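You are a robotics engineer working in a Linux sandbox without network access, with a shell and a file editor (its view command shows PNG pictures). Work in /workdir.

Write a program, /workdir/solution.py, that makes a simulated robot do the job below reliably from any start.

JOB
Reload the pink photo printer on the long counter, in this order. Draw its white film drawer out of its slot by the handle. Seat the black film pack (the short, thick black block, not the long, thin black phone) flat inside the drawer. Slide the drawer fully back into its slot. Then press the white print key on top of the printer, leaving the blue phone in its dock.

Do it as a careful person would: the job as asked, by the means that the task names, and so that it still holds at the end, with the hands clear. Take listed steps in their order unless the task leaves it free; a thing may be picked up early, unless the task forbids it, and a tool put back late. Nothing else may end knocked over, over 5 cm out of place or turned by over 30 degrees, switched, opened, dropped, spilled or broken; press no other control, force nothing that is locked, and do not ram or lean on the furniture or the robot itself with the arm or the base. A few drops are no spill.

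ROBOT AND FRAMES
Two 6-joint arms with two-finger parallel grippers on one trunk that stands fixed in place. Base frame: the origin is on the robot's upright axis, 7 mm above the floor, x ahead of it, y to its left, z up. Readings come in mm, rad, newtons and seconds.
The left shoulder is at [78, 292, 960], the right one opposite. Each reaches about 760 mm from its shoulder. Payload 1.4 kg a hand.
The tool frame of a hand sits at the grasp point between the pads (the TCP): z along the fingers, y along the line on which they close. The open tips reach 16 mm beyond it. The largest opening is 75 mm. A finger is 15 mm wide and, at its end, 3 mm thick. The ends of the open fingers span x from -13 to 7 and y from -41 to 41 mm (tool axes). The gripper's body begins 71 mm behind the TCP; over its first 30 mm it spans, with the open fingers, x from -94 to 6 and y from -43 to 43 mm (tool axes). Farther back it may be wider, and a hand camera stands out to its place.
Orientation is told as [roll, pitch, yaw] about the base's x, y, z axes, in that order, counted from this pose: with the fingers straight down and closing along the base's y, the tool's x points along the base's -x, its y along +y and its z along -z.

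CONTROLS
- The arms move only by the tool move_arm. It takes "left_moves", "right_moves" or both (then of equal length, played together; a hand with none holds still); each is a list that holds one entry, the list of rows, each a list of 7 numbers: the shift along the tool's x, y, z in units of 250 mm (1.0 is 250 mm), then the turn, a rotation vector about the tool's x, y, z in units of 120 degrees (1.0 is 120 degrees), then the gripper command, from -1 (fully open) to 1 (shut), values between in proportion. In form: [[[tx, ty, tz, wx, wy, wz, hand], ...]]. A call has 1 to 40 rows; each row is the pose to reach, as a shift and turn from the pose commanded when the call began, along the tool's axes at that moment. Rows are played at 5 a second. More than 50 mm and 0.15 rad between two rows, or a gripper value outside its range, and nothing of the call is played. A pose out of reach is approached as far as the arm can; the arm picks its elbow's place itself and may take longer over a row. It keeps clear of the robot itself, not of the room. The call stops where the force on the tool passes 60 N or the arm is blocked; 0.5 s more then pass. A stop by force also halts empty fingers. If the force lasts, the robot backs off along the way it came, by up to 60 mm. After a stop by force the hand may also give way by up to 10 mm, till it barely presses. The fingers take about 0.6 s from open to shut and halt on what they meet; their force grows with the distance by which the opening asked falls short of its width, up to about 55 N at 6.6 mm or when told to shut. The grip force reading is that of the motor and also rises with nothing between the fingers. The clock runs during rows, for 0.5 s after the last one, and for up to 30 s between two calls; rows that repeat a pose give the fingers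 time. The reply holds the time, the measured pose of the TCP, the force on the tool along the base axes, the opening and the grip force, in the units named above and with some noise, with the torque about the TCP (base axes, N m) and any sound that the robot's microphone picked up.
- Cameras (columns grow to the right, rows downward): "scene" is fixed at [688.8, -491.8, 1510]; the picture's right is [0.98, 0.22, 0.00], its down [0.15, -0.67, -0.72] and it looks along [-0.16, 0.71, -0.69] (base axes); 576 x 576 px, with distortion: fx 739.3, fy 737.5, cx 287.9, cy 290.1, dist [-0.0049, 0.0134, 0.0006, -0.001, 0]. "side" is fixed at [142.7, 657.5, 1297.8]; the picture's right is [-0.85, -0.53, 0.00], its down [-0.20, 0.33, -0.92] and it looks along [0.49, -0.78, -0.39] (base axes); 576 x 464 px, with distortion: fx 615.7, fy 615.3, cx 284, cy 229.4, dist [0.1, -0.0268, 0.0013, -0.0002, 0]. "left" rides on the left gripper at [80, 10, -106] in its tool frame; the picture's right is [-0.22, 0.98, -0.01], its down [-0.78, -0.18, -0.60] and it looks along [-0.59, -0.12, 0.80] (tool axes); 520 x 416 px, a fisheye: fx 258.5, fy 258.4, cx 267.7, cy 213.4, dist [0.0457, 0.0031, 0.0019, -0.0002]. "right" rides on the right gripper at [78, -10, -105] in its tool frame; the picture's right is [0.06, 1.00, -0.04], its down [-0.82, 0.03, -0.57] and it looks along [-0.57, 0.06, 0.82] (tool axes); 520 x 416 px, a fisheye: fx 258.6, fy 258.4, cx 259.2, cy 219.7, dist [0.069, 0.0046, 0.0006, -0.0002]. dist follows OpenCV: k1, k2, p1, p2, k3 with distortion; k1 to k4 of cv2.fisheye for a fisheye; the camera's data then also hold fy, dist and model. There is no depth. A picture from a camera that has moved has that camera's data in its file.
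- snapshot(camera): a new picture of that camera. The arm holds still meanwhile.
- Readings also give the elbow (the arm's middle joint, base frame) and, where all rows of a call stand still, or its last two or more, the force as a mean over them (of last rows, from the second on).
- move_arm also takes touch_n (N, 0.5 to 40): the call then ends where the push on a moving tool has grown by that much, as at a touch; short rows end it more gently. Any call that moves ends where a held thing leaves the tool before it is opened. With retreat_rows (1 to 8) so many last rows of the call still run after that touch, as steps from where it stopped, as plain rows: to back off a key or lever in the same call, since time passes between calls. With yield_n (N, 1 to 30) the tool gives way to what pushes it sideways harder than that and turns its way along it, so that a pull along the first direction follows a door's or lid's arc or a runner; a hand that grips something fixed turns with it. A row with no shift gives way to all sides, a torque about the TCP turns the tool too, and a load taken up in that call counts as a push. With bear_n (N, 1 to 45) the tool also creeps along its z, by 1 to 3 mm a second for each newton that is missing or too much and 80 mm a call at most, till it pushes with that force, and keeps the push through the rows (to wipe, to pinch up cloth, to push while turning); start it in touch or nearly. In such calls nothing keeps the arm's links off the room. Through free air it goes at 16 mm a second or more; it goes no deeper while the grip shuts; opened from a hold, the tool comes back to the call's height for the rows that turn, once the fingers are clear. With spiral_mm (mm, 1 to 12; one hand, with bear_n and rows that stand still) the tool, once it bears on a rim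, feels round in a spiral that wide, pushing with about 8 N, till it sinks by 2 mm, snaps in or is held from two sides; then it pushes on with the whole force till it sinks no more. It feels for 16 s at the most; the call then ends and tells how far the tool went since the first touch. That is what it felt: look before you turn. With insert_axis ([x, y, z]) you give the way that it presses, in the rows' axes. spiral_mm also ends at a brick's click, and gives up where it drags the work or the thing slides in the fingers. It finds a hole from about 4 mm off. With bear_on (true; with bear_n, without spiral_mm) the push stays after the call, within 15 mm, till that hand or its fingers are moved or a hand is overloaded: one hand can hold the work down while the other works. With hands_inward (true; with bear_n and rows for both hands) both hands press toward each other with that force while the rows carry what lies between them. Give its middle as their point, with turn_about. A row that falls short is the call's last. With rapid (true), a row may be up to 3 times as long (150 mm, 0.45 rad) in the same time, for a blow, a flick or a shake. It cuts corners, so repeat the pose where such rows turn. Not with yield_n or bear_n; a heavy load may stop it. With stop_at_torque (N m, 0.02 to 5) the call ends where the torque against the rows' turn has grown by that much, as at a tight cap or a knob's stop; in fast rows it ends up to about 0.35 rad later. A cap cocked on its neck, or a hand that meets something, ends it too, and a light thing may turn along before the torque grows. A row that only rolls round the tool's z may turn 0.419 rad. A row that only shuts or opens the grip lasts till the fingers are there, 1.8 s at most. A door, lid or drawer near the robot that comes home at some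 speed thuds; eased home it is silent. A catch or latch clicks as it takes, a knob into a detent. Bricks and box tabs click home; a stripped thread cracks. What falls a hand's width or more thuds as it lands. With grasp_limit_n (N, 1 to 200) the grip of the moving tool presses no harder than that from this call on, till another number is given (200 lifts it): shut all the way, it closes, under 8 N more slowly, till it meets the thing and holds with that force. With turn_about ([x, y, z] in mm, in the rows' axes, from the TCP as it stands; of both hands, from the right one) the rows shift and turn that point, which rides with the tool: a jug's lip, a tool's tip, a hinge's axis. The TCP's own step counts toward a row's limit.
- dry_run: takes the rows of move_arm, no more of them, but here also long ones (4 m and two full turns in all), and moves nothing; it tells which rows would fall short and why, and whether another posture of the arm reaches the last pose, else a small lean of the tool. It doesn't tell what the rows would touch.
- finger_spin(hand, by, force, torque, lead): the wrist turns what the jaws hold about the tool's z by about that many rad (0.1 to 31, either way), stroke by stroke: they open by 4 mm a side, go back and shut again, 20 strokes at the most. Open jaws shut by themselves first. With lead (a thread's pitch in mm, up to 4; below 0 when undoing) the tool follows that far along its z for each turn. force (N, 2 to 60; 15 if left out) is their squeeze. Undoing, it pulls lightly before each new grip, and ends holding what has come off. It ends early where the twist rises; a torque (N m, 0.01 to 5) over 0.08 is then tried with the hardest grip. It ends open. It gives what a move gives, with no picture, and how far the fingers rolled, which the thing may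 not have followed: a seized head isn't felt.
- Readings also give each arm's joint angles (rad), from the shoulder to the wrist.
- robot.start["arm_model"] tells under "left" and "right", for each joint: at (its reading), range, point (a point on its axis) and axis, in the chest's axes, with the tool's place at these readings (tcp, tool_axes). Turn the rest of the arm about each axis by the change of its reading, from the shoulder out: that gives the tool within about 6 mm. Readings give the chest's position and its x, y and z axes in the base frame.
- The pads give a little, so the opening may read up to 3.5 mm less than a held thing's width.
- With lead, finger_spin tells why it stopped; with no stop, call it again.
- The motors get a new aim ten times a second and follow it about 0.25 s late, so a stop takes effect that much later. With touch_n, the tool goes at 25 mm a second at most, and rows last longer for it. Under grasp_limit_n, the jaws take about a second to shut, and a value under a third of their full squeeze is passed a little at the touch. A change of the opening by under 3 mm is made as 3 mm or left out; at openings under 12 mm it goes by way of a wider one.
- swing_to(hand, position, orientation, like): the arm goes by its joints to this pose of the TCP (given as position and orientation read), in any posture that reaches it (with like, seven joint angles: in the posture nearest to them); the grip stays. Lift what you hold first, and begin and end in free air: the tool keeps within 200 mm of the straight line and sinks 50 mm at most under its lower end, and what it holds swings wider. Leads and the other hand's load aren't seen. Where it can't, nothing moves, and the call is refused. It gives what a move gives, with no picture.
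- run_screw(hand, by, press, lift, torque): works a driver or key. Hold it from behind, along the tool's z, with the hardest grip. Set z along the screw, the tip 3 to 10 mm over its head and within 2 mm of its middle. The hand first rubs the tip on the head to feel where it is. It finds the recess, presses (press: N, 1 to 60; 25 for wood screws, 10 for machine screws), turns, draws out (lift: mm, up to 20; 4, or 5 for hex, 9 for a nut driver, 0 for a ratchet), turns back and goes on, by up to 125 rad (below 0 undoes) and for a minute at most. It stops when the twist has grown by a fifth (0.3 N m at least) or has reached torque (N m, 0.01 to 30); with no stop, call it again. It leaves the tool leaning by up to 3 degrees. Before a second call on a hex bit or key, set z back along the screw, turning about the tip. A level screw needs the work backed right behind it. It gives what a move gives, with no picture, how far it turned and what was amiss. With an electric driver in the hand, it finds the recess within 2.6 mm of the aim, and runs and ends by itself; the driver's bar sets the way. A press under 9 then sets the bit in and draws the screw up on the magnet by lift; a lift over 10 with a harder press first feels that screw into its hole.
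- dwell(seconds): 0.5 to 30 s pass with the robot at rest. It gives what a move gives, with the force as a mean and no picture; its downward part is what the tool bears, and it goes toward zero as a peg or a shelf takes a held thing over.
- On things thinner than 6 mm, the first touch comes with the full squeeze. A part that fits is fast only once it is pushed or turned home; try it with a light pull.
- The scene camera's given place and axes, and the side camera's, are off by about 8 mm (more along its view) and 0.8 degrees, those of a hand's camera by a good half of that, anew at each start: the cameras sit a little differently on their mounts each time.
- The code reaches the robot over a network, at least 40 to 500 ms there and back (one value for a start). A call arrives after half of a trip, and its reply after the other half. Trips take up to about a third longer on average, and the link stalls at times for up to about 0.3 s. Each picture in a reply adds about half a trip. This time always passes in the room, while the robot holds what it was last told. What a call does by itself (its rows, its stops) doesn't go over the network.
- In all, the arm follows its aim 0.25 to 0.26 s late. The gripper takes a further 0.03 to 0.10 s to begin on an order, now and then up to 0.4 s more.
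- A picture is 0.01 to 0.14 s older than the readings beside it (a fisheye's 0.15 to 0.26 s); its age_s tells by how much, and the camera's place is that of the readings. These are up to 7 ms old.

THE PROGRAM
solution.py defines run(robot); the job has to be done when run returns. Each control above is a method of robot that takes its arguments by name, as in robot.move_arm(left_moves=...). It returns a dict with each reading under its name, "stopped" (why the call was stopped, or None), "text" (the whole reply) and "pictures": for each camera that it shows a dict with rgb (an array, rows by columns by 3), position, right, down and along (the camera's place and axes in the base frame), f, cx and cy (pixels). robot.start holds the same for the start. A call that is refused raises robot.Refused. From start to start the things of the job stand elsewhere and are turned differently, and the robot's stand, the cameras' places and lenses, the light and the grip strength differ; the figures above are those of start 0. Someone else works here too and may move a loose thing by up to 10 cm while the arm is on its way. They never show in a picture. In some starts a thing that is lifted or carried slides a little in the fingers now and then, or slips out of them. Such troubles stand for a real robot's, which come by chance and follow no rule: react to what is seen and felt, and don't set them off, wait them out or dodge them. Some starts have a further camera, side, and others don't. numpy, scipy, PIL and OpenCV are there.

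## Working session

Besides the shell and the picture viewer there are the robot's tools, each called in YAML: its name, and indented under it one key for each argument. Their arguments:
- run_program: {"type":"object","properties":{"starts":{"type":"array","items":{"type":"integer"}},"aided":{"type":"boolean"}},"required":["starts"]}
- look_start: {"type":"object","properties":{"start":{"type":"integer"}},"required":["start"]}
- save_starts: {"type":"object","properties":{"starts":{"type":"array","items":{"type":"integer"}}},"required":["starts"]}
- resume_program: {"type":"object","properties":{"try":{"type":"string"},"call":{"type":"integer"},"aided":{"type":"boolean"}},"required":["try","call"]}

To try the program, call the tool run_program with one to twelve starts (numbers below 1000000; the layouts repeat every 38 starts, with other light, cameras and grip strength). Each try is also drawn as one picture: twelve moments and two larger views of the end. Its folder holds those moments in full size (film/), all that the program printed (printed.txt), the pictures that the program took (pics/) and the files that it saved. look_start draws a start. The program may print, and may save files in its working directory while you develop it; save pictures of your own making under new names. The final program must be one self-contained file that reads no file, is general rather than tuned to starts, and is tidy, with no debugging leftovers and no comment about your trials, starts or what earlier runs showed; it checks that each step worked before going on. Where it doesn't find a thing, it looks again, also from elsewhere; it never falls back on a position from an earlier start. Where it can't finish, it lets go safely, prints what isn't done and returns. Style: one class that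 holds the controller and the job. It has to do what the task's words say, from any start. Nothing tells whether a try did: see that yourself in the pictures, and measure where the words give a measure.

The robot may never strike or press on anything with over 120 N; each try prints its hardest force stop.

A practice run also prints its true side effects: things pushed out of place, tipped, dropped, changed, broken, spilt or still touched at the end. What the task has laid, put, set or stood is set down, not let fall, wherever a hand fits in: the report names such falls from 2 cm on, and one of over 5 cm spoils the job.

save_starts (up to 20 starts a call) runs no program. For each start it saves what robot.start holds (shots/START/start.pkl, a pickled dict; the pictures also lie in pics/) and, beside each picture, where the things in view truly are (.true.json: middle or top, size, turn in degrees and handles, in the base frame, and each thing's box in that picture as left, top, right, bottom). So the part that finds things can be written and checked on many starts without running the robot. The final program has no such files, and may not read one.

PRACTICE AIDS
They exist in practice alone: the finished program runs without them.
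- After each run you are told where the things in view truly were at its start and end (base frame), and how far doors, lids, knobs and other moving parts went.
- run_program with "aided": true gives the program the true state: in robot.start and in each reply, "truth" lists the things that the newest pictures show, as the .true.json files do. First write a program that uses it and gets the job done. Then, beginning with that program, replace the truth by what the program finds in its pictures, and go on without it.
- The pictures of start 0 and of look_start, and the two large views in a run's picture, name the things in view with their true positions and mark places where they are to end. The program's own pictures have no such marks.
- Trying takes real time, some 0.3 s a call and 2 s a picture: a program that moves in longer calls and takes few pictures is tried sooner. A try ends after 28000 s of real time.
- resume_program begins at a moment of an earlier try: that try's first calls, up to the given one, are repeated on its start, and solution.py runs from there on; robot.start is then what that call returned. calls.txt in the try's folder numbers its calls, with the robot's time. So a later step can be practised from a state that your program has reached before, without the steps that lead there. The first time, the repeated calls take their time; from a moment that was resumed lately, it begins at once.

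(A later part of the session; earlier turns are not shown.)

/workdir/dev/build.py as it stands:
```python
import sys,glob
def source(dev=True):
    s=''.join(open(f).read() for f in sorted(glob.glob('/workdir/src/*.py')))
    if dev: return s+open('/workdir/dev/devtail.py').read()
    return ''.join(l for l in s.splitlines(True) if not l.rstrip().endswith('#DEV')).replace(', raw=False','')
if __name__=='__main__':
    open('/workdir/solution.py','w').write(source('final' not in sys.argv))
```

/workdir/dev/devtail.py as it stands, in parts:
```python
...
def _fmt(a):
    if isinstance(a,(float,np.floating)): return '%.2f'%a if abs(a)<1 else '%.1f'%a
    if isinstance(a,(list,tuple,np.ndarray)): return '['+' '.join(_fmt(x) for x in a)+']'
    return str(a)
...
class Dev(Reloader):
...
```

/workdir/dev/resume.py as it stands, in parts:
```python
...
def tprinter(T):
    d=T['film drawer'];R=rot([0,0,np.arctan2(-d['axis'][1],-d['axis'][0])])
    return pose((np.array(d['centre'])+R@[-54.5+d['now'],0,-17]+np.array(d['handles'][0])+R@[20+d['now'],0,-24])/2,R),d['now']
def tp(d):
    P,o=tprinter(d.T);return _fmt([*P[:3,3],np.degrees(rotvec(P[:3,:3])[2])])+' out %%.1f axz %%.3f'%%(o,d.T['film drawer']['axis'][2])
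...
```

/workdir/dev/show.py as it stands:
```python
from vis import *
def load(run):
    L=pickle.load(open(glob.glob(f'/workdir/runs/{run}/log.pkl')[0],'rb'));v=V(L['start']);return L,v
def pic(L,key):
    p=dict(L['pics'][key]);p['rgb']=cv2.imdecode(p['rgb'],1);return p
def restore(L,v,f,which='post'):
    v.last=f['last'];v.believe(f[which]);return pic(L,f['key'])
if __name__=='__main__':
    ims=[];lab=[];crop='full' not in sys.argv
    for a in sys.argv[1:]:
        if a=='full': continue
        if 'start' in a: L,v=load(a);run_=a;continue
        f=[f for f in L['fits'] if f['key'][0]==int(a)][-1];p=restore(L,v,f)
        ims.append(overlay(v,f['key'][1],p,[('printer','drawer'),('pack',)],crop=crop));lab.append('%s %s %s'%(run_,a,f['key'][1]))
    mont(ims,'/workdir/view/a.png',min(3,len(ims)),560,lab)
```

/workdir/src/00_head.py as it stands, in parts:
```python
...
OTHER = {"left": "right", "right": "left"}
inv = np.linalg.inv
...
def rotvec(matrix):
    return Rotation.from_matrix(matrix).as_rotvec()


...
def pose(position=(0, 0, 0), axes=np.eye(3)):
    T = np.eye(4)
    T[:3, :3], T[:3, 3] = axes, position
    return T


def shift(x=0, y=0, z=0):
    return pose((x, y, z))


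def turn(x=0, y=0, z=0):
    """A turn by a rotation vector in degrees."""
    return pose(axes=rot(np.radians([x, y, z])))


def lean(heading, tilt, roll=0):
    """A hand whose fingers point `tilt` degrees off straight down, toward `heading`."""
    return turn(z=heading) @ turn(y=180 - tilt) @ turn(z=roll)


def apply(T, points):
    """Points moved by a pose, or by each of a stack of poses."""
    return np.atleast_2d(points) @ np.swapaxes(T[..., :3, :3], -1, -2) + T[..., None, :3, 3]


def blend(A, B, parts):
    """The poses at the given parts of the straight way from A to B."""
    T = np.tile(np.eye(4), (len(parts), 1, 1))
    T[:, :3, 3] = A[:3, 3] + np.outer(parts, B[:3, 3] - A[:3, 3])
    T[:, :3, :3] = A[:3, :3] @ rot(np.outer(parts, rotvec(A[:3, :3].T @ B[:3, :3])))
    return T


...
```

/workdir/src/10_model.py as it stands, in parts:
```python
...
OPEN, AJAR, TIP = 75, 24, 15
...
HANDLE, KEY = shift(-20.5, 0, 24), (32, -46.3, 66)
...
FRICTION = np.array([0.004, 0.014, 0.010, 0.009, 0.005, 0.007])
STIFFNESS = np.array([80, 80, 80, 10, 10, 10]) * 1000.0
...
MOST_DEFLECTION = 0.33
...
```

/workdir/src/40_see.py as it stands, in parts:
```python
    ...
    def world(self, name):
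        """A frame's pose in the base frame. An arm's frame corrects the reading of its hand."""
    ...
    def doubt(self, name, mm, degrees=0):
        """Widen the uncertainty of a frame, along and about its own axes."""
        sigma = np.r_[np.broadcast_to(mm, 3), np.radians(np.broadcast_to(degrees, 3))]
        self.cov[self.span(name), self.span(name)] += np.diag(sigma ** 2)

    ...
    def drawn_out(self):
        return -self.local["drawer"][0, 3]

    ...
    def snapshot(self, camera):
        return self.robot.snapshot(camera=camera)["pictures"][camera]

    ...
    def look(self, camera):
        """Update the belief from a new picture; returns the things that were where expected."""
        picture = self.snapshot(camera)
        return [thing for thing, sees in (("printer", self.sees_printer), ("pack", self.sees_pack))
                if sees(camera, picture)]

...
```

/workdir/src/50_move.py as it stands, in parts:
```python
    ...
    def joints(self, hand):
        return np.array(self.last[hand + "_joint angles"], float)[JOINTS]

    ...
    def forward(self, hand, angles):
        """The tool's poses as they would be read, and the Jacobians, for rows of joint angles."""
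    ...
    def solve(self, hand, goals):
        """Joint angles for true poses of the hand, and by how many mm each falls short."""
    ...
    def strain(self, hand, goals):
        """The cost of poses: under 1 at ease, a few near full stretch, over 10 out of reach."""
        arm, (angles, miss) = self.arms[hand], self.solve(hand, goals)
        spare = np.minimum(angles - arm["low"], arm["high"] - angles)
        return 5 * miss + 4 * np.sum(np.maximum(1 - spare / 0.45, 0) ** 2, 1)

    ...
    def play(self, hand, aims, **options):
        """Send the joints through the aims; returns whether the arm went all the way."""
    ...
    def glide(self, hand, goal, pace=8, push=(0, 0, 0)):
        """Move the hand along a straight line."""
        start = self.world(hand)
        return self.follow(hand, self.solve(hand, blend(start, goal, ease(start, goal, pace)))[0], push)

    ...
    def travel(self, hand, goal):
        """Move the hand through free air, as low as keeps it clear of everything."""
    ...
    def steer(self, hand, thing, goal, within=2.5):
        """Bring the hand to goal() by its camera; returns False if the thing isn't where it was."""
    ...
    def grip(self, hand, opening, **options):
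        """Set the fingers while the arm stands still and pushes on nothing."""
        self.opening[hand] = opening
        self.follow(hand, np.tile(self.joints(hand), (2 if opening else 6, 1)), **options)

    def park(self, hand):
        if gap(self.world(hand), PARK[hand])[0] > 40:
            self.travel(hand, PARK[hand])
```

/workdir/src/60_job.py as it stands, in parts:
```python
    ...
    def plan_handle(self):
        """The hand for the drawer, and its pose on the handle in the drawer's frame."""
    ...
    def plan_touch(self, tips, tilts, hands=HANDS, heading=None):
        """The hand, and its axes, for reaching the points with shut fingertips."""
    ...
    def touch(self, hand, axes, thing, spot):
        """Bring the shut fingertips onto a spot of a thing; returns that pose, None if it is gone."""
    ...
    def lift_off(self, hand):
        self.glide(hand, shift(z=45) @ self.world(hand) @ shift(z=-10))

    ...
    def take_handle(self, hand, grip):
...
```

resume_program:
  try: "014_start13"
  call: 107
  aided: true

```text
start 13: the program ran to its end; ended at 253 s after 41 calls; force stops 0; side effects: photo printer drawer is still touched; picture: runs/018_start13/film.png
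truly, at the start (base frame, mm): film drawer middle [767.0, 88.0, 817.0], slid to 0.0 (shut 0.0, open 110.0); film pack middle [590.0, -108.0, 808.0], turned -109.0 degrees; photo printer print key middle [747.0, 40.0, 863.0], slid to -0.0 (shut 0.0, open 3.0)
truly, at the end (base frame, mm): film drawer middle [672.0, 89.0, 817.0], slid to 109.2 (shut 0.0, open 110.0); film pack middle [672.0, 90.0, 822.0], turned -87.0 degrees; film drawer top [675.0, 89.0, 813.0], turned -87.0 degrees; photo printer print key middle [760.0, 47.0, 863.0], slid to -0.0 (shut 0.0, open 3.0); photo printer middle [829.0, 60.0, 833.0], turned -87.0 degrees; mobile phone middle [836.0, 120.0, 866.0], turned 93.0 degrees; photo printer cord middle [1014.0, 84.0, 816.0]; second counter top drawer middle [721.0, -158.0, 608.0], slid to 0.0 (shut 0.0, open 448.0); photo printer plug middle [1093.0, 58.0, 885.0], turned -85.0 degrees; mobile phone middle [612.0, -349.0, 804.0], turned 95.0 degrees; trip form middle [541.0, 489.0, 800.0], its own corners [[601.0, 602.0, 800.0], [455.0, 583.0, 800.0], [482.0, 375.0, 800.0], [628.0, 394.0, 800.0]], 100% lying open; charging pad middle [856.0, 408.0, 806.0], turned -143.0 degrees; charging pad cord middle [981.0, 314.0, 809.0]; printer bed middle [845.0, -392.0, 860.0], slid to 0.0 (shut -50.0, open 65.0); printer gantry middle [930.0, -357.0, 984.0], slid to 0.1 (shut 0.0, open 66.0); print head middle [905.0, -386.0, 979.0], slid to 0.0 (shut -65.0, open 80.0)
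truly, parts that move: film drawer slides from 0 (shut) to 110 (open) mm: 0 at the start, 0 to 110 on the way, 109.2 at the end; photo printer print key slides from 0 (shut) to 3 (open) mm: -0 at the start, -0 to -0 on the way, -0 at the end; second counter top drawer slides from 0 (shut) to 448 (open) mm: 0 at the start, 0 to 0 on the way, 0 at the end; printer bed slides from -50 (shut) to 65 (open) mm: 0 at the start, 0 to 0 on the way, 0 at the end; printer gantry slides from 0 (shut) to 66 (open) mm: 0.1 at the start, 0.1 to 0.1 on the way, 0.1 at the end; print head slides from -65 (shut) to 80 (open) mm: 0 at the start, 0 to 0 on the way, 0 at the end
start [711.5 85.6 799.5 2.9] out 109.9 axz 0.000 hand [0.00 0.00 0.00] F [-2.0, 2.5, 2.2] T [-0.18, 0.0, -0.03] brace [0.09 -0.01 -6.0] [-3.9, -2.8, 13.3]
f 2 [711.5 85.6 799.5 2.9] out 109.9 axz 0.000 hand [1.1 2.0 0.60] F [-1.4, 0.9, 1.1] T [-0.21, 0.07, -0.02] brace [0.09 -0.01 -6.0] [-3.5, -0.5, 12.9]
f 4 [711.5 85.6 799.5 2.9] out 109.9 axz 0.000 hand [1.9 3.5 0.50] F [-4.8, 1.6, 2.0] T [-0.15, 0.17, -0.08] brace [0.19 0.09 -6.1] [-4.1, -0.7, 12.8]
f 5 [711.5 85.6 799.5 2.9] out 109.9 axz 0.000 hand [2.3 4.0 0.70] F [-5.4, 1.2, 0.1] T [-0.22, 0.13, -0.04] brace [0.19 0.09 -6.1] [-4.3, -1.7, 12.9]
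f 6 [712.0 85.6 799.5 2.9] out 109.9 axz 0.000 hand [2.7 4.2 1.1] F [-3.3, 0.7, 0.0] T [-0.23, 0.16, -0.09] brace [0.29 0.09 -6.1] [-4.3, -1.9, 12.7]
f 7 [712.0 85.6 799.5 2.9] out 109.9 axz 0.000 hand [2.9 4.5 1.0] F [-5.1, 1.0, 0.7] T [-0.22, 0.17, -0.12] brace [0.29 0.09 -6.1] [-2.9, -1.0, 13.3]
f 8 [712.4 85.6 799.5 2.9] out 109.8 axz 0.000 hand [3.3 4.7 1.0] F [-7.4, 0.0, 1.5] T [-0.26, 0.19, -0.12] brace [0.49 0.09 -6.1] [-2.5, -1.5, 13.0]
f 9 [712.4 85.6 799.5 2.9] out 109.8 axz 0.000 hand [3.6 5.0 1.3] F [-7.7, 0.3, 0.5] T [-0.3, 0.16, -0.15] brace [0.49 0.09 -6.1] [-3.8, -0.8, 12.1]
f 10 [712.4 85.6 799.5 2.9] out 109.8 axz 0.000 hand [3.8 5.4 1.3] F [-7.2, -0.1, -0.1] T [-0.3, 0.17, -0.22] brace [0.79 0.19 -6.0] [-2.7, -0.7, 12.7]
n 12 [717.9 85.6 799.5 2.9] out 109.3 axz 0.000 hand [10.4 6.2 1.3] F [-13.9, 1.3, 2.1] T [-0.04, 0.25, -0.13] brace [2.0 -1.0 -6.1] [-1.7, -1.0, 11.8]
```

```bash
cd /workdir/dev && grep -h "haul" ../runs/014_start13/notes.txt | cut -c1-90; echo; grep -h "haul" ../runs/014_start8/notes.txt; cat > t3.py <<'E'
from show import *
run=sys.argv[1]
L,v=load(run)
ns=[int(l.split()[0]) for l in open(f'../runs/{run}/notes.txt') if ' haul ' in l]
for n in ns:
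    f=[f for f in L['fits'] if f['key'][0]==n][0];restore(L,v,f);h=f['key'][1]
    print(n,'out %.0f'%v.drawn_out(),v.last[h+'_ft_force'],v.last[h+'_ft_torque'],v.last[OTHER[h]+'_ft_force'])
E
python3 t3.py 014_start13 | head -16; echo; python3 t3.py 014_start8
```

```text
17 28s haul -12.0 1.5 lag 8.2 slid -1.4 out 0.62
39 72s haul -12.0 5.6 lag 4.6 slid -1.2 out 5.3
42 75s haul -25.0 7.9 lag 2.0 slid -1.3 out 27.9
45 79s haul -25.0 8.9 lag 0.74 slid -1.4 out 51.6
48 83s haul -25.0 9.3 lag -0.34 slid -1.5 out 76.2
51 86s haul -25.0 9.1 lag 0.07 slid -1.7 out 100.5
54 89s haul -12.0 9.2 lag 1.3 slid -1.7 out 110.4
130 231s haul 12.0 9.2 lag -6.8 slid 15.2 out 109.7
133 235s haul -15.2 4 lag 0.67 slid 5.7 out 109.4
161 281s haul 12.0 5.8 lag 1.6 slid 6.8 out 102.9
164 285s haul 25.0 6.6 lag 2.6 slid 6.9 out 87.3
168 289s haul 25.0 7.9 lag -0.17 slid 28.4 out 80.4
171 293s haul -28.4 4 lag -1.5 slid 0.63 out 80.4
203 344s haul 12.0 7.8 lag -8.4 slid 20.5 out 80.0
206 347s haul -20.5 4 lag -2.2 slid -0.17 out 80.2
241 408s haul 12.0 3.6 lag -1.6 slid 11.1 out 80.4
244 412s haul 25.0 2.8 lag -0.55 slid 37.0 out 80.0
247 416s haul -37.0 4 lag -1.6 slid 1.8 out 80.4
288 485s haul 12.0 2.5 lag -1.1 slid 11.4 out 79.5
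291 489s haul 25.0 2.0 lag 1.0 slid 35.6 out 79.3
294 493s haul -35.6 4 lag -0.66 slid 3.1 out 79.6
330 557s haul 12.0 2.5 lag 0.17 slid 9.6 out 79.6
333 561s haul 25.0 2.6 lag 0.32 slid 33.7 out 79.7
336 566s haul -33.7 4 lag -1.3 slid 2.3 out 80.1

20 28s haul -12.0 1.5 lag 6.6 slid -3.2 out 3.3
43 71s haul -12.0 4.8 lag 1.4 slid -0.26 out 14.2
46 74s haul -25.0 5.5 lag 0.85 slid -0.35 out 39.5
49 77s haul -25.0 6.0 lag 0.79 slid -0.39 out 63.0
52 80s haul -25.0 6.4 lag 0.49 slid -0.46 out 86.9
55 83s haul -25.0 6.6 lag 1.4 slid -0.97 out 109.6
134 215s haul 12.0 6.6 lag -1.7 slid 0.12 out 98.9
137 218s haul 25.0 5.8 lag 1.5 slid 0.36 out 75.8
140 221s haul 25.0 6.5 lag 0.19 slid 0.53 out 52.5
143 224s haul 25.0 6.6 lag 0.28 slid 0.58 out 26.5
146 227s haul 25.0 6.7 lag 1.8 slid 1.9 out 0.34
17 out 1 [15.4, -5.1, -4.5] [0.05, 0.04, -0.03] [2.6, -0.2, 0.5]
39 out 5 [14.0, -1.3, -0.1] [-0.12, -0.04, 0.2] [-0.2, -0.8, 11.2]
42 out 28 [18.1, -2.9, -1.1] [-0.03, -0.07, 0.2] [-0.5, -0.3, 11.2]
45 out 52 [13.1, -0.4, 0.2] [0.02, -0.21, 0.05] [-0.7, -0.4, 11.8]
48 out 76 [12.5, 0.1, -1.2] [0.13, -0.12, 0.06] [-0.3, 0.0, 11.5]
51 out 101 [12.5, 0.2, 0.2] [-0.02, -0.12, -0.01] [0.4, -0.4, 11.4]
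54 out 110 [14.2, 0.0, -0.2] [0.0, -0.06, -0.05] [-1.1, -1.5, 11.5]
130 out 110 [-11.6, 0.2, 0.2] [0.03, 0.12, -0.1] [-1.0, -0.4, 11.4]
133 out 109 [9.9, -2.8, 0.6] [0.05, -0.12, 0.02] [0.8, 0.6, 10.7]
161 out 103 [-13.7, 2.2, 4.1] [0.18, 0.12, -0.01] [-2.5, -0.7, 12.8]
164 out 87 [-14.6, 2.4, 3.3] [0.03, 0.22, 0.01] [-2.6, -1.4, 12.1]
168 out 80 [0.3, 0.4, -0.1] [0.06, 0.03, 0.11] [9.7, 2.6, -1.2]
171 out 80 [8.1, 0.1, 0.5] [0.0, -0.11, -0.01] [9.2, 2.4, -0.4]
203 out 80 [-0.9, 0.9, -0.1] [0.11, -0.06, 0.0] [9.1, 2.2, 0.1]
206 out 80 [8.9, -0.4, 0.3] [0.16, -0.07, -0.09] [8.2, 1.6, -0.5]
241 out 80 [-7.7, 0.7, 0.8] [-0.14, -0.11, -0.04] [-5.6, -2.1, 1.1]

20 out 2 [13.4, -3.9, -4.3] [0.07, -0.01, 0.0] [2.4, -1.3, 0.6]
43 out 14 [10.9, -1.3, -0.4] [-0.19, -0.13, 0.14] [-6.5, -3.1, 13.4]
46 out 40 [11.9, -0.4, -0.3] [-0.01, -0.13, 0.08] [-6.6, -3.3, 13.0]
49 out 63 [11.3, -0.8, -0.1] [0.07, -0.07, 0.06] [-6.3, -3.4, 12.9]
52 out 87 [11.4, -0.5, 0.5] [0.09, 0.04, 0.04] [-6.0, -3.0, 13.2]
55 out 110 [13.8, -0.8, -0.4] [0.07, 0.21, -0.11] [-7.7, -3.3, 13.8]
134 out 99 [-12.6, 2.0, 1.4] [-0.24, -0.03, 0.1] [-5.8, -2.1, 12.9]
137 out 76 [-14.3, 0.9, 2.1] [-0.11, 0.1, 0.11] [-5.7, -2.6, 12.6]
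140 out 53 [-14.1, 1.1, 1.5] [-0.21, 0.06, 0.01] [-4.6, -2.2, 12.8]
143 out 27 [-15.9, 0.1, 2.0] [-0.14, 0.11, 0.0] [-5.0, -1.8, 12.0]
146 out 0 [-22.7, 2.8, 2.1] [0.0, -0.27, 0.05] [-2.0, -0.6, 12.9]
```

```bash
cd /workdir/dev && cat > x1.py <<'E'
def test(d):
    d.needs_steadying=True;h,g=d.plan_handle();o=OTHER[h]
    d.park(o);d.take_handle(h,g)
    inward=d.world('printer')[:3,0]
    def st():
        d.look('scene');P,out=tprinter(d.T);return P[0,3],out
    for roll,w,spot in ((-90,50,(11,-58,62)),(0,0,(13,-58,62))):
        ts=np.arange(50,83,2);H=np.degrees(rotvec(d.world('printer')[:3,:3])[2])+42
        L=np.array([lean(H,t,roll) for t in ts]);up=np.sign(L[0][2,1])
        off=shift(0,-up*w/2,-TIP) if roll else shift(-4,0,-TIP)
        c=d.strain(o,shift(*apply(d.world('printer'),spot)[0])@shift(z=10)@L@off)+((ts-50)/30)**2;A=L[c.argmin()]@off
        over=lambda z:shift(*apply(d.world('printer'),spot)[0])@shift(z=z)@A
        d.opening[o]=w;d.travel(o,over(30)@shift(z=-25));d.look(o);ok=d.steer(o,'printer',lambda:over(12),3)
        print('POSTURE',roll,w,ts[c.argmin()],ok)
        d.glide(o,over(2),3);B=over(0)
        for n in (12,10,8,6,4):
            d.glide(o,B,3,(0,0,-n));x0,o0=st()
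            if n==12: d.snapshot(o)
            d.glide(h,shift(*inward*7)@d.world(h),1.5,inward*9);x1,o1=st()
            print('n',n,'printer %.1f drawer %.1f'%(x1-x0,o0-o1),'F',d.last[h+'_ft_force'],'brace',_fmt((d.world(o)-B)[:3,3]),d.last[o+'_ft_force'])
            if x1-x0>3.5: break
        d.grip(h,0);d.glide(o,B);d.lift_off(o)
E
python3 resume.py 014_start13 107 x1.py
```

```text
(no output)
```

resume_program:
  try: "014_start13"
  call: 107
  aided: true

```text
start 13: the program ran to its end; ended at 280 s after 54 calls; force stops 0; side effects: photo printer drawer is still touched; picture: runs/019_start13/film.png
truly, at the start (base frame, mm): film drawer middle [767.0, 88.0, 817.0], slid to 0.0 (shut 0.0, open 110.0); film pack middle [590.0, -108.0, 808.0], turned -109.0 degrees; photo printer print key middle [747.0, 40.0, 863.0], slid to -0.0 (shut 0.0, open 3.0)
truly, at the end (base frame, mm): film drawer middle [676.0, 86.0, 817.0], slid to 108.6 (shut 0.0, open 110.0); film pack middle [676.0, 87.0, 821.0], turned -88.0 degrees; film drawer top [679.0, 87.0, 812.0], turned -88.0 degrees; photo printer print key middle [763.0, 44.0, 863.0], slid to -0.0 (shut 0.0, open 3.0); mobile phone middle [840.0, 116.0, 866.0], turned 93.0 degrees; photo printer middle [832.0, 55.0, 832.0], turned -88.0 degrees; photo printer cord middle [1017.0, 82.0, 815.0]; second counter top drawer middle [721.0, -158.0, 608.0], slid to 0.0 (shut 0.0, open 448.0); photo printer plug middle [1093.0, 58.0, 884.0], turned -85.0 degrees; trip form middle [541.0, 489.0, 800.0], its own corners [[601.0, 602.0, 800.0], [455.0, 583.0, 800.0], [482.0, 375.0, 800.0], [628.0, 394.0, 800.0]], 100% lying open; mobile phone middle [612.0, -349.0, 804.0], turned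 95.0 degrees; charging pad middle [856.0, 408.0, 806.0], turned -143.0 degrees; charging pad cord middle [981.0, 314.0, 809.0]; printer gantry middle [930.0, -357.0, 984.0], slid to 0.1 (shut 0.0, open 66.0); printer bed middle [845.0, -392.0, 860.0], slid to 0.0 (shut -50.0, open 65.0); print head middle [905.0, -386.0, 979.0], slid to 0.0 (shut -65.0, open 80.0)
truly, parts that move: film drawer slides from 0 (shut) to 110 (open) mm: 0 at the start, 0 to 110 on the way, 108.6 at the end; photo printer print key slides from 0 (shut) to 3 (open) mm: -0 at the start, -0 to -0 on the way, -0 at the end; second counter top drawer slides from 0 (shut) to 448 (open) mm: 0 at the start, 0 to 0 on the way, 0 at the end; printer bed slides from -50 (shut) to 65 (open) mm: 0 at the start, 0 to 0 on the way, 0 at the end; printer gantry slides from 0 (shut) to 66 (open) mm: 0.1 at the start, 0.1 to 0.1 on the way, 0.1 at the end; print head slides from -65 (shut) to 80 (open) mm: 0 at the start, 0 to 0 on the way, 0 at the end
POSTURE -90 50 66 True
n 12 printer 6.2 drawer 0.8 F [-11.2, 0.6, 1.9] brace [2.6 -3.0 -7.5] [-0.5, -0.2, 11.7]
POSTURE 0 0 82 False
n 12 printer 10.5 drawer 0.0 F [-9.9, 0.1, 1.2] brace [5.2 -0.22 15.8] [5.0, 2.5, 17.3]
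```

```bash
cd /workdir/dev && grep -v " fit " ../runs/019_start13/notes.txt | cut -c1-140 | tail -28; ls ../runs/019_start13/pics/*.png ../runs/019_start13/film | sed 's/.*\///' | tr '\n' ' '
```

```text
9 204s     trim 2 err [0.60 0.68 1.0] 0.58
10 204s steer [1.1 0.70]
11 206s     glide left [575.3 91.1 824.8] err [0.67 1.6 0.14] 0.29 q 1.9 w 24.4
11 206s at handle [1.4 0.64 -0.81]
12 208s     grip left 0 w 6.4 moved [-0.40 -0.10 -1.2]
12 208s travel right [690.4 -6.8 882.7] [-14 -14 -4 5]
15 219s     glide right [707.4 9.8 854.5] err [-0.36 1.1 0.10] 0.38 q 0.88 w 50.8
16 219s steer [1.3 0.55]
17 221s     glide right [707.5 9.9 844.5] err [0.46 0.36 0.23] 0.12 q 0.87 w 51.2
18 224s     glide right [707.5 9.9 842.5] err [-3.1 -1.3 -7.5] 1.4 q 0.88 w 51.6
21 227s     glide left [585.0 93.1 823.3] err [3.5 4.6 1.2] 1.2 q 1.9 w 6.4
23 230s     grip left 0 w 6.4 moved [-2.7 -4.0 -0.80]
24 233s     glide right [707.5 9.9 842.5] err [0.79 0.27 0.39] 0.94 q 0.90 w 48.8
25 235s     glide right [701.7 3.7 891.9] err [-1.5 0.48 -7.6] 0.49 q 0.99 w 48.8
25 235s travel right [704.8 -2.7 898.5] [-2]
28 242s     glide right [722.7 14.4 877.0] err [1.9 -0.75 10.3] 1.1 q 0.54 w 0.00
32 248s     trim 4 err [2.8 1.5 13.1] 3.2
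34 250s     glide right [722.1 14.7 876.9] err [5.0 -0.11 11.0] 2.4 q 0.59 w 0.00
38 255s     trim 4 err [2.6 0.59 15.9] 6.4
40 257s     glide right [722.5 14.9 876.9] err [3.6 -1.9 13.3] 1.4 q 0.50 w 0.00
44 262s     trim 4 err [3.8 2.3 21.5] 6.8
45 262s steer [21.7 7.0]
46 266s     glide right [722.3 14.8 866.9] err [5.3 2.6 25.4] 3.9 q 0.56 w 0.00
47 269s     glide right [722.3 14.8 864.9] err [4.7 -0.03 15.7] 2.4 q 0.55 w 0.00
50 272s     glide left [592.7 94.1 823.3] err [6.6 8.6 1.5] 2.5 q 1.8 w 6.4
52 275s     grip left 0 w 6.4 moved [-1.9 -2.5 -1.6]
53 278s     glide right [722.3 14.8 864.9] err [6.5 0.48 26.3] 3.8 q 0.56 w 0.00
54 280s     glide right [721.5 8.4 937.0] err [-1.8 0.47 -7.0] 0.99 q 0.72 w 0.00
134_left.png 138_left.png 142_left.png 145_left.png 150_right.png 152_right.png 155_scene.png 156_right.png 158_scene.png 164_right.png 170_right.png 177_right.png 183_right.png 187_scene.png 188_right.png 190_scene.png  film: 00_188s.png 01_199s.png 02_216s.png 03_224s.png 04_227s.png 05_240s.png 06_240s.png 07_254s.png 08_269s.png 09_269s.png 10_272s.png 11_280s.png 
```

View /workdir/runs/019_start13/film.png

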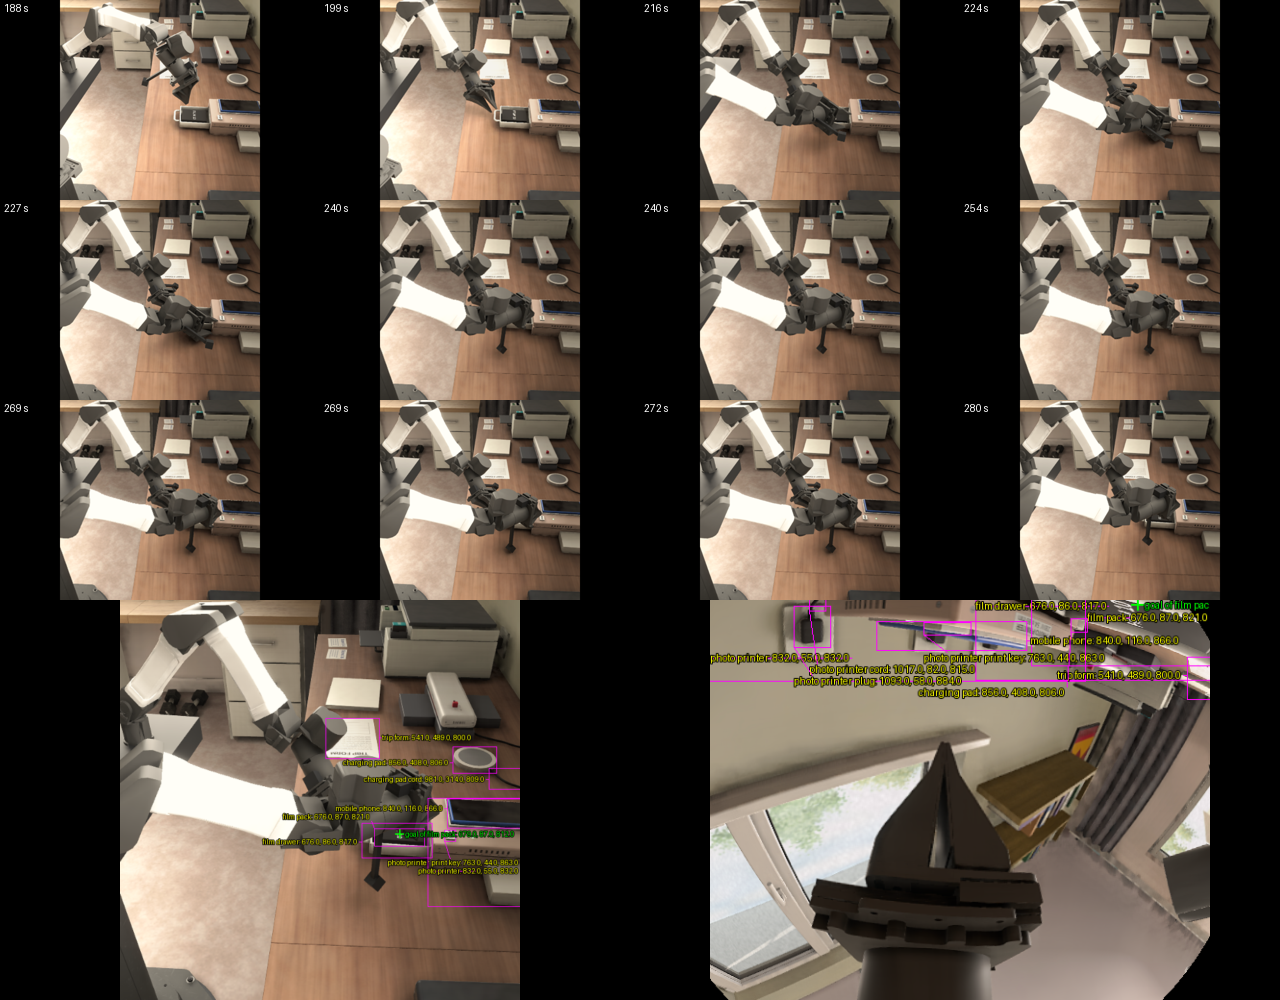

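```bash
cd /workdir/dev && cat > x1.py <<'E'
def test(d):
    d.needs_steadying=True;h,g=d.plan_handle();o=OTHER[h]
    d.park(o);d.take_handle(h,g)
    inward=d.world('printer')[:3,0]
    def st():
        d.look('scene');P,out=tprinter(d.T);return P[0,3],out
    for roll,w,spot in ((-90,50,(11,-58,62)),):
        ts=np.arange(50,83,2);H=np.degrees(rotvec(d.world('printer')[:3,:3])[2])+42
        L=np.array([lean(H,t,roll) for t in ts]);up=np.sign(L[0][2,1])
        off=shift(0,-up*w/2,-TIP) if roll else shift(-4,0,-TIP)
        c=d.strain(o,shift(*apply(d.world('printer'),spot)[0])@shift(z=10)@L@off)+((ts-50)/30)**2;A=L[c.argmin()]@off
        over=lambda z:shift(*apply(d.world('printer'),spot)[0])@shift(z=z)@A
        d.opening[o]=w;d.travel(o,over(30)@shift(z=-25));d.look(o);ok=d.steer(o,'printer',lambda:over(12),3)
        print('POSTURE',roll,w,ts[c.argmin()],ok)
        d.glide(o,over(2),3);B=over(0)
        for n in (12,12,11,10,9,8,7,6,5,4):
            d.glide(o,B,3,-min(6,.7*n)*inward+(0,0,-n));x0,o0=st()
            if n==12: d.snapshot(o)
            b0=(d.world(o)-B)[:3,3]
            d.glide(h,shift(*inward*8)@d.world(h),1.5,inward*9);x1,o1=st()
            print('n',n,'printer %.1f drawer %.1f'%(x1-x0,o0-o1),tp(d),'F',d.last[h+'_ft_force'],'brace',_fmt(b0),_fmt((d.world(o)-B)[:3,3]),d.last[o+'_ft_force'])
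            if x1-x0>4.5: break
        d.grip(h,0);d.glide(o,B);d.lift_off(o)
E
python3 resume.py 014_start13 107 x1.py
```

```text
(no output)
```

resume_program:
  try: "014_start13"
  call: 107
  aided: true

```text
start 13: the program ran to its end; ended at 262 s after 48 calls; force stops 0; side effects: photo printer drawer is still touched; picture: runs/020_start13/film.png
truly, at the start (base frame, mm): film drawer middle [767.0, 88.0, 817.0], slid to 0.0 (shut 0.0, open 110.0); film pack middle [590.0, -108.0, 808.0], turned -109.0 degrees; photo printer print key middle [747.0, 40.0, 863.0], slid to -0.0 (shut 0.0, open 3.0)
truly, at the end (base frame, mm): film drawer middle [706.0, 88.0, 817.0], slid to 74.5 (shut 0.0, open 110.0); film pack middle [706.0, 89.0, 821.0], turned -90.0 degrees; film drawer top [710.0, 89.0, 812.0], turned -89.0 degrees; photo printer print key middle [758.0, 43.0, 863.0], slid to -0.0 (shut 0.0, open 3.0); photo printer middle [828.0, 53.0, 832.0], turned -89.0 degrees; mobile phone middle [837.0, 113.0, 866.0], turned 91.0 degrees; second counter top drawer middle [721.0, -158.0, 608.0], slid to 0.0 (shut 0.0, open 448.0); photo printer cord middle [1014.0, 78.0, 815.0]; mobile phone middle [612.0, -349.0, 804.0], turned 95.0 degrees; charging pad middle [856.0, 408.0, 806.0], turned -143.0 degrees; photo printer plug middle [1093.0, 58.0, 884.0], turned -85.0 degrees; trip form middle [541.0, 489.0, 800.0], its own corners [[601.0, 602.0, 800.0], [455.0, 583.0, 800.0], [482.0, 375.0, 800.0], [628.0, 394.0, 800.0]], 100% lying open; charging pad cord middle [981.0, 314.0, 809.0]; printer bed middle [845.0, -392.0, 860.0], slid to 0.0 (shut -50.0, open 65.0); printer gantry middle [930.0, -357.0, 984.0], slid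 to 0.1 (shut 0.0, open 66.0); print head middle [905.0, -386.0, 979.0], slid to 0.0 (shut -65.0, open 80.0)
truly, parts that move: film drawer slides from 0 (shut) to 110 (open) mm: 0 at the start, 0 to 110 on the way, 74.5 at the end; photo printer print key slides from 0 (shut) to 3 (open) mm: -0 at the start, -0 to -0 on the way, -0 at the end; second counter top drawer slides from 0 (shut) to 448 (open) mm: 0 at the start, 0 to 0 on the way, 0 at the end; printer bed slides from -50 (shut) to 65 (open) mm: 0 at the start, 0 to 0 on the way, 0 at the end; printer gantry slides from 0 (shut) to 66 (open) mm: 0.1 at the start, 0.1 to 0.1 on the way, 0.1 at the end; print head slides from -65 (shut) to 80 (open) mm: 0 at the start, 0 to 0 on the way, 0 at the end
POSTURE -90 50 66 True
n 12 printer 1.4 drawer 5.7 [713.5 85.3 799.5 2.9] out 103.9 axz 0.000 F [-12.9, 0.5, 0.9] brace [-3.2 -0.32 -7.6] [-2.3 -0.37 -7.9] [-2.5, -2.7, 14.8]
n 12 printer 0.3 drawer 7.2 [713.9 86.0 799.5 2.9] out 96.7 axz 0.000 F [-14.2, 0.6, 2.7] brace [-2.6 -0.06 -7.3] [-2.5 -0.18 -7.3] [2.1, -2.1, 11.5]
n 11 printer 1.0 drawer 6.5 [714.8 86.6 799.5 2.9] out 90.1 axz 0.000 F [-13.7, 1.0, 3.5] brace [-2.2 0.03 -6.3] [-2.3 0.03 -6.4] [4.6, -0.6, 8.9]
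n 10 printer 0.9 drawer 6.1 [715.6 86.7 799.5 2.3] out 83.9 axz 0.000 F [-13.8, 1.4, 3.0] brace [-2.6 0.31 -5.8] [-2.6 0.32 -5.8] [-0.2, -1.5, 10.0]
n 9 printer 1.8 drawer 5.2 [717.3 87.3 799.5 1.7] out 78.6 axz 0.000 F [-15.6, 0.9, 1.6] brace [-2.9 0.32 -5.6] [-3.0 0.49 -5.8] [5.9, 1.4, 6.9]
n 8 printer 3.7 drawer 2.3 [721.4 88.2 799.5 1.1] out 76.2 axz 0.000 F [-14.8, 0.6, 2.7] brace [-2.6 0.86 -4.9] [-2.8 1.0 -5.0] [2.1, -0.7, 6.1]
n 7 printer 5.3 drawer 1.2 [726.6 89.1 799.5 0.57] out 74.9 axz 0.000 F [-14.6, 1.1, 2.8] brace [-2.4 0.82 -4.1] [-2.5 1.1 -4.4] [5.5, 0.9, 5.6]
```

```bash
cd /workdir/dev && cat > x1.py <<'E'
def test(d):
    h='left';rng=np.random.default_rng(1)
    A=pose(axes=d.world(h)[:3,:3])@shift(z=-TIP)
    def tip(): return (inv(d.world('printer'))@d.world(h)@shift(z=TIP))[:3,3]-KEY
    for k in range(24):
        off=np.r_[rng.uniform(-3,2),rng.uniform(-4,4),0];F=(10,14,18)[k%3]
        G=shift(*apply(d.world('printer'),KEY+off)[0])@A
        d.glide(h,shift(z=3)@G,3);d.glide(h,G,3,(0,0,-F));a=tip()
        d.glide(h,G,3);b=tip();d.glide(h,shift(z=12)@G,3);c=tip()
        print(k,F,_fmt(off[:2]),_fmt(a-off),_fmt(b-off),_fmt(c-off),d.last['stopped'] or '')
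        if c[2]<5: print('STUCK');break
    d.snapshot('scene');print(tp(d))
E
python3 resume.py 014_start8 160 x1.py
```

```text
(no output)
```

resume_program:
  try: "014_start8"
  call: 160
  aided: true

```text
start 8: the program ran to its end; ended at 263 s after 7 calls; force stops 0; side effects: the hand isn't clear of photo printer print; picture: runs/021_start8/film.png
truly, at the start (base frame, mm): film drawer middle [784.0, 101.0, 823.0], slid to 0.0 (shut 0.0, open 110.0); film pack middle [543.0, -156.0, 815.0], turned 76.0 degrees; photo printer print key middle [764.0, 54.0, 869.0], slid to -0.0 (shut 0.0, open 3.0); mobile phone middle [615.0, -335.0, 810.0], turned 96.0 degrees; card pouch middle [603.0, -455.0, 806.0], turned 95.0 degrees; card pouch middle [614.0, -584.0, 806.0], turned 95.0 degrees
truly, at the end (base frame, mm): film drawer middle [782.0, 100.0, 823.0], slid to 0.5 (shut 0.0, open 110.0); film pack middle [782.0, 100.0, 828.0], turned 91.0 degrees; film drawer top [785.0, 100.0, 819.0], turned -89.0 degrees; photo printer print key middle [759.0, 53.0, 869.0], slid to -0.0 (shut 0.0, open 3.0); photo printer middle [829.0, 63.0, 839.0], turned -89.0 degrees; mobile phone middle [839.0, 123.0, 872.0], turned 91.0 degrees; photo printer cord middle [1018.0, 84.0, 831.0]; card pouch middle [603.0, -455.0, 806.0], turned 95.0 degrees; second counter top drawer middle [735.0, -143.0, 614.0], slid to 0.0 (shut 0.0, open 448.0); mobile phone middle [615.0, -335.0, 810.0], turned 96.0 degrees; photo printer plug middle [1110.0, 68.0, 891.0], turned -85.0 degrees; card pouch middle [614.0, -584.0, 806.0], turned 95.0 degrees; charging pad cord middle [1011.0, 360.0, 815.0]; charging pad plug middle [1090.0, 317.0, 891.0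], turned -85.0 degrees
truly, parts that move: film drawer slides from 0 (shut) to 110 (open) mm: 0 at the start, 0 to 110 on the way, 0.5 at the end; photo printer print key slides from 0 (shut) to 3 (open) mm: -0 at the start, -0 to 3 on the way, -0 at the end; printer bed slides from -50 (shut) to 65 (open) mm: 0 at the start, 0 to 0 on the way, 0 at the end; second counter top drawer slides from 0 (shut) to 448 (open) mm: 0 at the start, 0 to 0 on the way, 0 at the end; printer gantry slides from 0 (shut) to 66 (open) mm: 0.1 at the start, 0.1 to 0.1 on the way, 0.1 at the end; print head slides from -65 (shut) to 80 (open) mm: 0 at the start, 0 to 0 on the way, 0 at the end; filament printer switch slides from 0 (shut) to 12 (open) mm: 0 at the start, 0 to 0 on the way, 0 at the end
0 10 [-0.44 3.6] [-2.2 -0.85 -8.4] [1.5 -0.33 2.9] [-1.3 0.55 4.4] 
STUCK
[727.8 99.3 806.0 0.57] out 0.5 axz 0.000
```

```bash
cd /workdir/dev && sed -i 's/shift(z=12)@G,3)/shift(z=24)@G,5)/; s/c\[2\]<5/c[2]<9/' x1.py && python3 resume.py 014_start8 160 x1.py
```

```text
(no output)
```

resume_program:
  try: "014_start8"
  call: 160
  aided: true

```text
start 8: the program ran to its end; ended at 491 s after 99 calls; force stops 0; side effects: none; picture: runs/022_start8/film.png
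truly, at the start (base frame, mm): film drawer middle [784.0, 101.0, 823.0], slid to 0.0 (shut 0.0, open 110.0); film pack middle [543.0, -156.0, 815.0], turned 76.0 degrees; photo printer print key middle [764.0, 54.0, 869.0], slid to -0.0 (shut 0.0, open 3.0); mobile phone middle [615.0, -335.0, 810.0], turned 96.0 degrees; card pouch middle [603.0, -455.0, 806.0], turned 95.0 degrees; card pouch middle [614.0, -584.0, 806.0], turned 95.0 degrees
truly, at the end (base frame, mm): film drawer middle [784.0, 99.0, 823.0], slid to 0.5 (shut 0.0, open 110.0); film pack middle [785.0, 99.0, 828.0], turned 91.0 degrees; film drawer top [788.0, 99.0, 819.0], turned -89.0 degrees; photo printer print key middle [762.0, 52.0, 869.0], slid to -0.0 (shut 0.0, open 3.0); mobile phone middle [841.0, 123.0, 872.0], turned 92.0 degrees; photo printer middle [832.0, 62.0, 839.0], turned -89.0 degrees; photo printer cord middle [1021.0, 85.0, 829.0]; card pouch middle [603.0, -455.0, 806.0], turned 95.0 degrees; mobile phone middle [615.0, -335.0, 810.0], turned 96.0 degrees; second counter top drawer middle [735.0, -143.0, 614.0], slid to 0.0 (shut 0.0, open 448.0); photo printer plug middle [1110.0, 68.0, 891.0], turned -85.0 degrees; charging pad middle [857.0, 405.0, 813.0], turned -85.0 degrees; card pouch middle [614.0, -584.0, 806.0], turned 95.0 degrees; charging pad cord middle [1011.0, 360.0, 815.0]; charging pad plug middle [1090.0, 317.0, 891.0], turned -85.0 degrees
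truly, parts that move: film drawer slides from 0 (shut) to 110 (open) mm: 0 at the start, 0 to 0.5 on the way, 0.5 at the end; photo printer print key slides from 0 (shut) to 3 (open) mm: -0 at the start, -0 to 3 on the way, -0 at the end; second counter top drawer slides from 0 (shut) to 448 (open) mm: 0 at the start, 0 to 0 on the way, 0 at the end; printer bed slides from -50 (shut) to 65 (open) mm: 0 at the start, 0 to 0 on the way, 0 at the end
0 10 [-0.44 3.6] [-1.5 -0.04 -8.7] [1.9 -0.13 3.5] [-0.29 -0.09 20.1] 
1 14 [-2.3 3.6] [-3.1 0.43 -10.9] [2.2 1.1 3.8] [0.36 0.57 20.9] 
2 18 [-1.4 -0.61] [-2.2 0.31 -11.3] [1.9 1.2 4.3] [-0.70 0.29 19.0] 
3 10 [1.1 -0.73] [-2.3 -0.02 -8.1] [2.4 -0.09 7.0] [-0.76 1.3 18.4] 
4 14 [-0.25 -3.8] [-2.4 1.5 -10.4] [2.1 0.15 4.8] [0.12 0.70 21.4] 
5 18 [0.77 0.31] [-3.5 -0.60 -11.5] [1.6 -0.64 3.9] [0.09 1.8 19.6] 
6 10 [-1.4 2.3] [-2.2 1.1 -8.8] [1.4 0.34 1.8] [-0.38 0.08 21.8] 
7 14 [-1.5 -0.37] [-2.6 0.48 -10.6] [1.6 1.3 2.5] [0.18 0.72 20.9] 
8 18 [-2.3 -0.78] [-2.4 1.8 -11.4] [1.2 0.37 2.2] [0.49 0.91 20.1] 
9 10 [-2.0 -1.9] [-2.0 1.9 -8.1] [1.8 -0.12 3.3] [1.1 0.59 23.2] 
10 14 [0.75 -1.8] [-2.4 0.67 -10.5] [2.2 -0.56 8.0] [-1.6 0.61 17.0] 
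11 18 [-0.57 3.8] [-3.6 -0.65 -11.1] [1.4 0.29 2.5] [0.37 0.71 21.0] 
12 10 [1.8 1.8] [-1.1 0.38 -8.6] [1.2 -0.07 2.6] [-0.34 0.15 20.0] 
13 14 [-0.29 -1.8] [-2.4 1.3 -10.4] [1.9 0.87 3.7] [0.50 0.32 22.8] 
14 18 [-2.2 3.8] [-3.1 0.61 -11.3] [1.7 -0.10 1.8] [0.61 -0.31 23.6] 
15 10 [-0.42 -3.1] [-1.9 0.24 -7.6] [1.6 0.61 3.2] [0.30 0.12 22.7] 
16 14 [0.12 2.2] [-3.0 -0.32 -10.3] [1.2 -0.44 1.9] [0.07 2.2 19.1] 
17 18 [0.07 3.3] [-2.9 -0.16 -11.7] [0.73 0.08 2.2] [0.61 -0.13 22.5] 
18 10 [-2.8 0.23] [-1.6 1.1 -8.1] [2.0 0.99 2.9] [-0.21 0.04 19.6] 
19 14 [-0.70 -3.5] [-2.5 0.28 -10.7] [0.80 0.52 2.5] [-0.36 0.28 18.1] 
20 18 [0.21 2.8] [-4.7 0.64 -10.8] [1.2 -0.11 1.8] [0.08 0.22 23.2] 
21 10 [-0.04 -1.9] [-1.7 0.84 -8.1] [1.3 -0.20 4.1] [-0.49 -0.34 22.1] 
22 14 [1.2 0.08] [-2.8 0.36 -10.7] [2.0 0.27 3.3] [-0.37 0.57 19.5] 
23 18 [-0.45 2.0] [-3.4 0.22 -11.2] [1.4 0.74 3.1] [0.57 0.99 23.4] 
[730.3 97.7 806.0 1.1] out 0.5 axz 0.000
```

```bash
cd /workdir/dev && cat > x1.py <<'E'
def test(d):
    h='left';rng=np.random.default_rng(1)
    def tip(): return (inv(d.world('printer'))@d.world(h)@shift(z=TIP))[:3,3]-KEY
    def stuck(name):
        G=d.world(h);d.glide(h,shift(z=24)@G,5);r=(d.world(h)-G)[2,3];d.snapshot('scene');print(name,'rise %.1f'%r,tp(d),d.last[h+'_ft_force'])
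        if r<10: d.glide(h,G,5)
        return r<10
    def recover():
        G=d.world(h)
        d.glide(h,G,3,(0,0,-10));d.glide(h,G,3)
        if not stuck('press again'): return True
        for name,T in (('steeper',turn(x=12)),('flatter',turn(x=-10)),('yaw',turn(y=15))):
            G=d.world(h);d.glide(h,G@shift(z=TIP)@T@shift(z=-TIP),3);d.glide(h,G,3)
            if not stuck(name): return True
        G=d.world(h);d.glide(h,G@shift(z=5),3,(0,0,-10));d.glide(h,d.world(h),3)
        if not stuck('forward'): return True
        G=d.world(h);d.glide(h,G@shift(z=-8),3,(0,0,-10));d.glide(h,d.world(h),3)
        if not stuck('back'): return True
    if stuck('plain') and not recover(): return
    d.glide(h,shift(z=30)@d.world(h));d.doubt('printer',(15,15,0),(0,0,10));print(d.look('scene'),d.look(h))
    _,A=d.plan_touch(apply(d.world('printer'),KEY),np.arange(60,77,2),[h]);G0=d.touch(h,A,'printer',KEY)
    for k in range(14):
        off=np.r_[rng.uniform(-3,2),rng.uniform(-4,4),0];F=(10,14)[k%2]
        G=shift(*off)@G0
        d.glide(h,shift(z=3)@G,5);d.glide(h,G,3,(0,0,-F));a=tip()
        q=d.solve(h,blend(d.world(h),shift(z=30)@d.world(h)@shift(z=-7),np.linspace(.05,1,6)))[0];d.load[h]*=0;d.play(h,list(q));c=tip()
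        print(k,F,_fmt(off[:2]),_fmt(a-off),_fmt(c-off),d.last['stopped'] or '')
        if c[2]<6 and stuck('sudden') and not recover(): break
E
python3 resume.py 014_start8 167 x1.py
```

```text
(no output)
```

resume_program:
  try: "014_start8"
  call: 167
  aided: true

```text
start 8: the program ran to its end; ended at 310 s after 35 calls; force stops 0; side effects: photo printer print is still touched; picture: runs/023_start8/film.png
truly, at the start (base frame, mm): film drawer middle [784.0, 101.0, 823.0], slid to 0.0 (shut 0.0, open 110.0); film pack middle [543.0, -156.0, 815.0], turned 76.0 degrees; photo printer print key middle [764.0, 54.0, 869.0], slid to -0.0 (shut 0.0, open 3.0); mobile phone middle [615.0, -335.0, 810.0], turned 96.0 degrees; card pouch middle [603.0, -455.0, 806.0], turned 95.0 degrees; card pouch middle [614.0, -584.0, 806.0], turned 95.0 degrees
truly, at the end (base frame, mm): film drawer middle [781.0, 123.0, 823.0], slid to 0.5 (shut 0.0, open 110.0); film pack middle [782.0, 123.0, 828.0], turned 76.0 degrees; film drawer top [785.0, 123.0, 819.0], turned -104.0 degrees; photo printer print key middle [748.0, 85.0, 869.0], slid to -0.0 (shut 0.0, open 3.0); photo printer middle [817.0, 75.0, 839.0], turned -104.0 degrees; mobile phone middle [843.0, 130.0, 872.0], turned 76.0 degrees; photo printer cord middle [1013.0, 74.0, 834.0]; card pouch middle [603.0, -455.0, 806.0], turned 95.0 degrees; mobile phone middle [615.0, -335.0, 810.0], turned 96.0 degrees; second counter top drawer middle [735.0, -143.0, 614.0], slid to 0.0 (shut 0.0, open 448.0); photo printer plug middle [1110.0, 68.0, 891.0], turned -85.0 degrees; card pouch middle [614.0, -584.0, 806.0], turned 95.0 degrees; charging pad cord middle [1011.0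, 360.0, 815.0]; charging pad plug middle [1090.0, 317.0, 891.0], turned -85.0 degrees
truly, parts that move: film drawer slides from 0 (shut) to 110 (open) mm: 0 at the start, 0 to 0.5 on the way, 0.5 at the end; photo printer print key slides from 0 (shut) to 3 (open) mm: -0 at the start, -0 to 3 on the way, -0 at the end; second counter top drawer slides from 0 (shut) to 448 (open) mm: 0 at the start, 0 to 0 on the way, 0 at the end
plain rise 2.4 [722.9 117.5 808.0 -8.6] out 0.5 axz 0.000 [2.7, -0.9, -6.0]
press again rise 1.3 [724.5 120.8 806.0 -9.7] out 0.5 axz 0.000 [5.4, -1.5, -6.2]
steeper rise 2.1 [726.0 121.3 806.0 -9.7] out 0.5 axz 0.000 [3.7, -1.2, -5.8]
flatter rise 2.3 [726.1 126.2 806.0 -11.0] out 0.5 axz 0.000 [6.3, -2.3, -6.3]
yaw rise 2.3 [730.8 134.7 806.0 -14.5] out 0.5 axz 0.000 [1.8, -1.0, -4.0]
forward rise 2.5 [731.7 134.0 806.0 -13.9] out 0.5 axz 0.000 [2.1, -1.1, -5.1]
back rise 2.3 [728.8 136.7 806.0 -14.5] out 0.5 axz 0.000 [6.5, -1.9, -5.1]
```

```bash
cd /workdir/dev && cat > x1.py <<'E'
def oldfollow(self, hand, path, push=(0, 0, 0), **options):
        force = np.add(push, (0, 0, 0))
        loads = force @ self.forward(hand, path)[1][:, :3] / STIFFNESS
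        loads /= max(abs(loads).max() / MOST_DEFLECTION, 1)
        lead = np.clip(self.aim[hand] - self.load[hand] - self.joints(hand), -1.3 * FRICTION, 1.3 * FRICTION)
        aims = []
        for angles, step, load in zip(path, np.diff([self.joints(hand), *path], axis=0), loads):
            lead = lead + (np.sign(step) * FRICTION - lead) * np.minimum(abs(step) / 0.006, 1)
            aims.append(angles + lead + load)
        self.load[hand] = loads[-1]
        return self.play(hand, aims, **options)
def test(d):
    Dev.follow=oldfollow
    h='left';rng=np.random.default_rng(2)
    A=pose(axes=d.world(h)[:3,:3])@shift(z=-TIP)
    def tip(): return (inv(d.world('printer'))@d.world(h)@shift(z=TIP))[:3,3]-KEY
    for k in range(24):
        off=np.r_[rng.uniform(-3,2),rng.uniform(-4,4),0]*(k>2)
        G=shift(*apply(d.world('printer'),KEY+off)[0])@A
        d.glide(h,shift(z=2)@G,6)
        for F in (4.5,7,10): d.glide(h,G,3,(0,0,-F))
        a=tip();d.lift_off(h);c=tip()
        print(k,F,_fmt(off[:2]),_fmt(a-off),_fmt(c-off),d.last['stopped'] or '')
        if c[2]<15: print('STUCK');break
    d.snapshot('scene');print(tp(d))
E
python3 resume.py 014_start8 160 x1.py
```

```text
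(no output)
```

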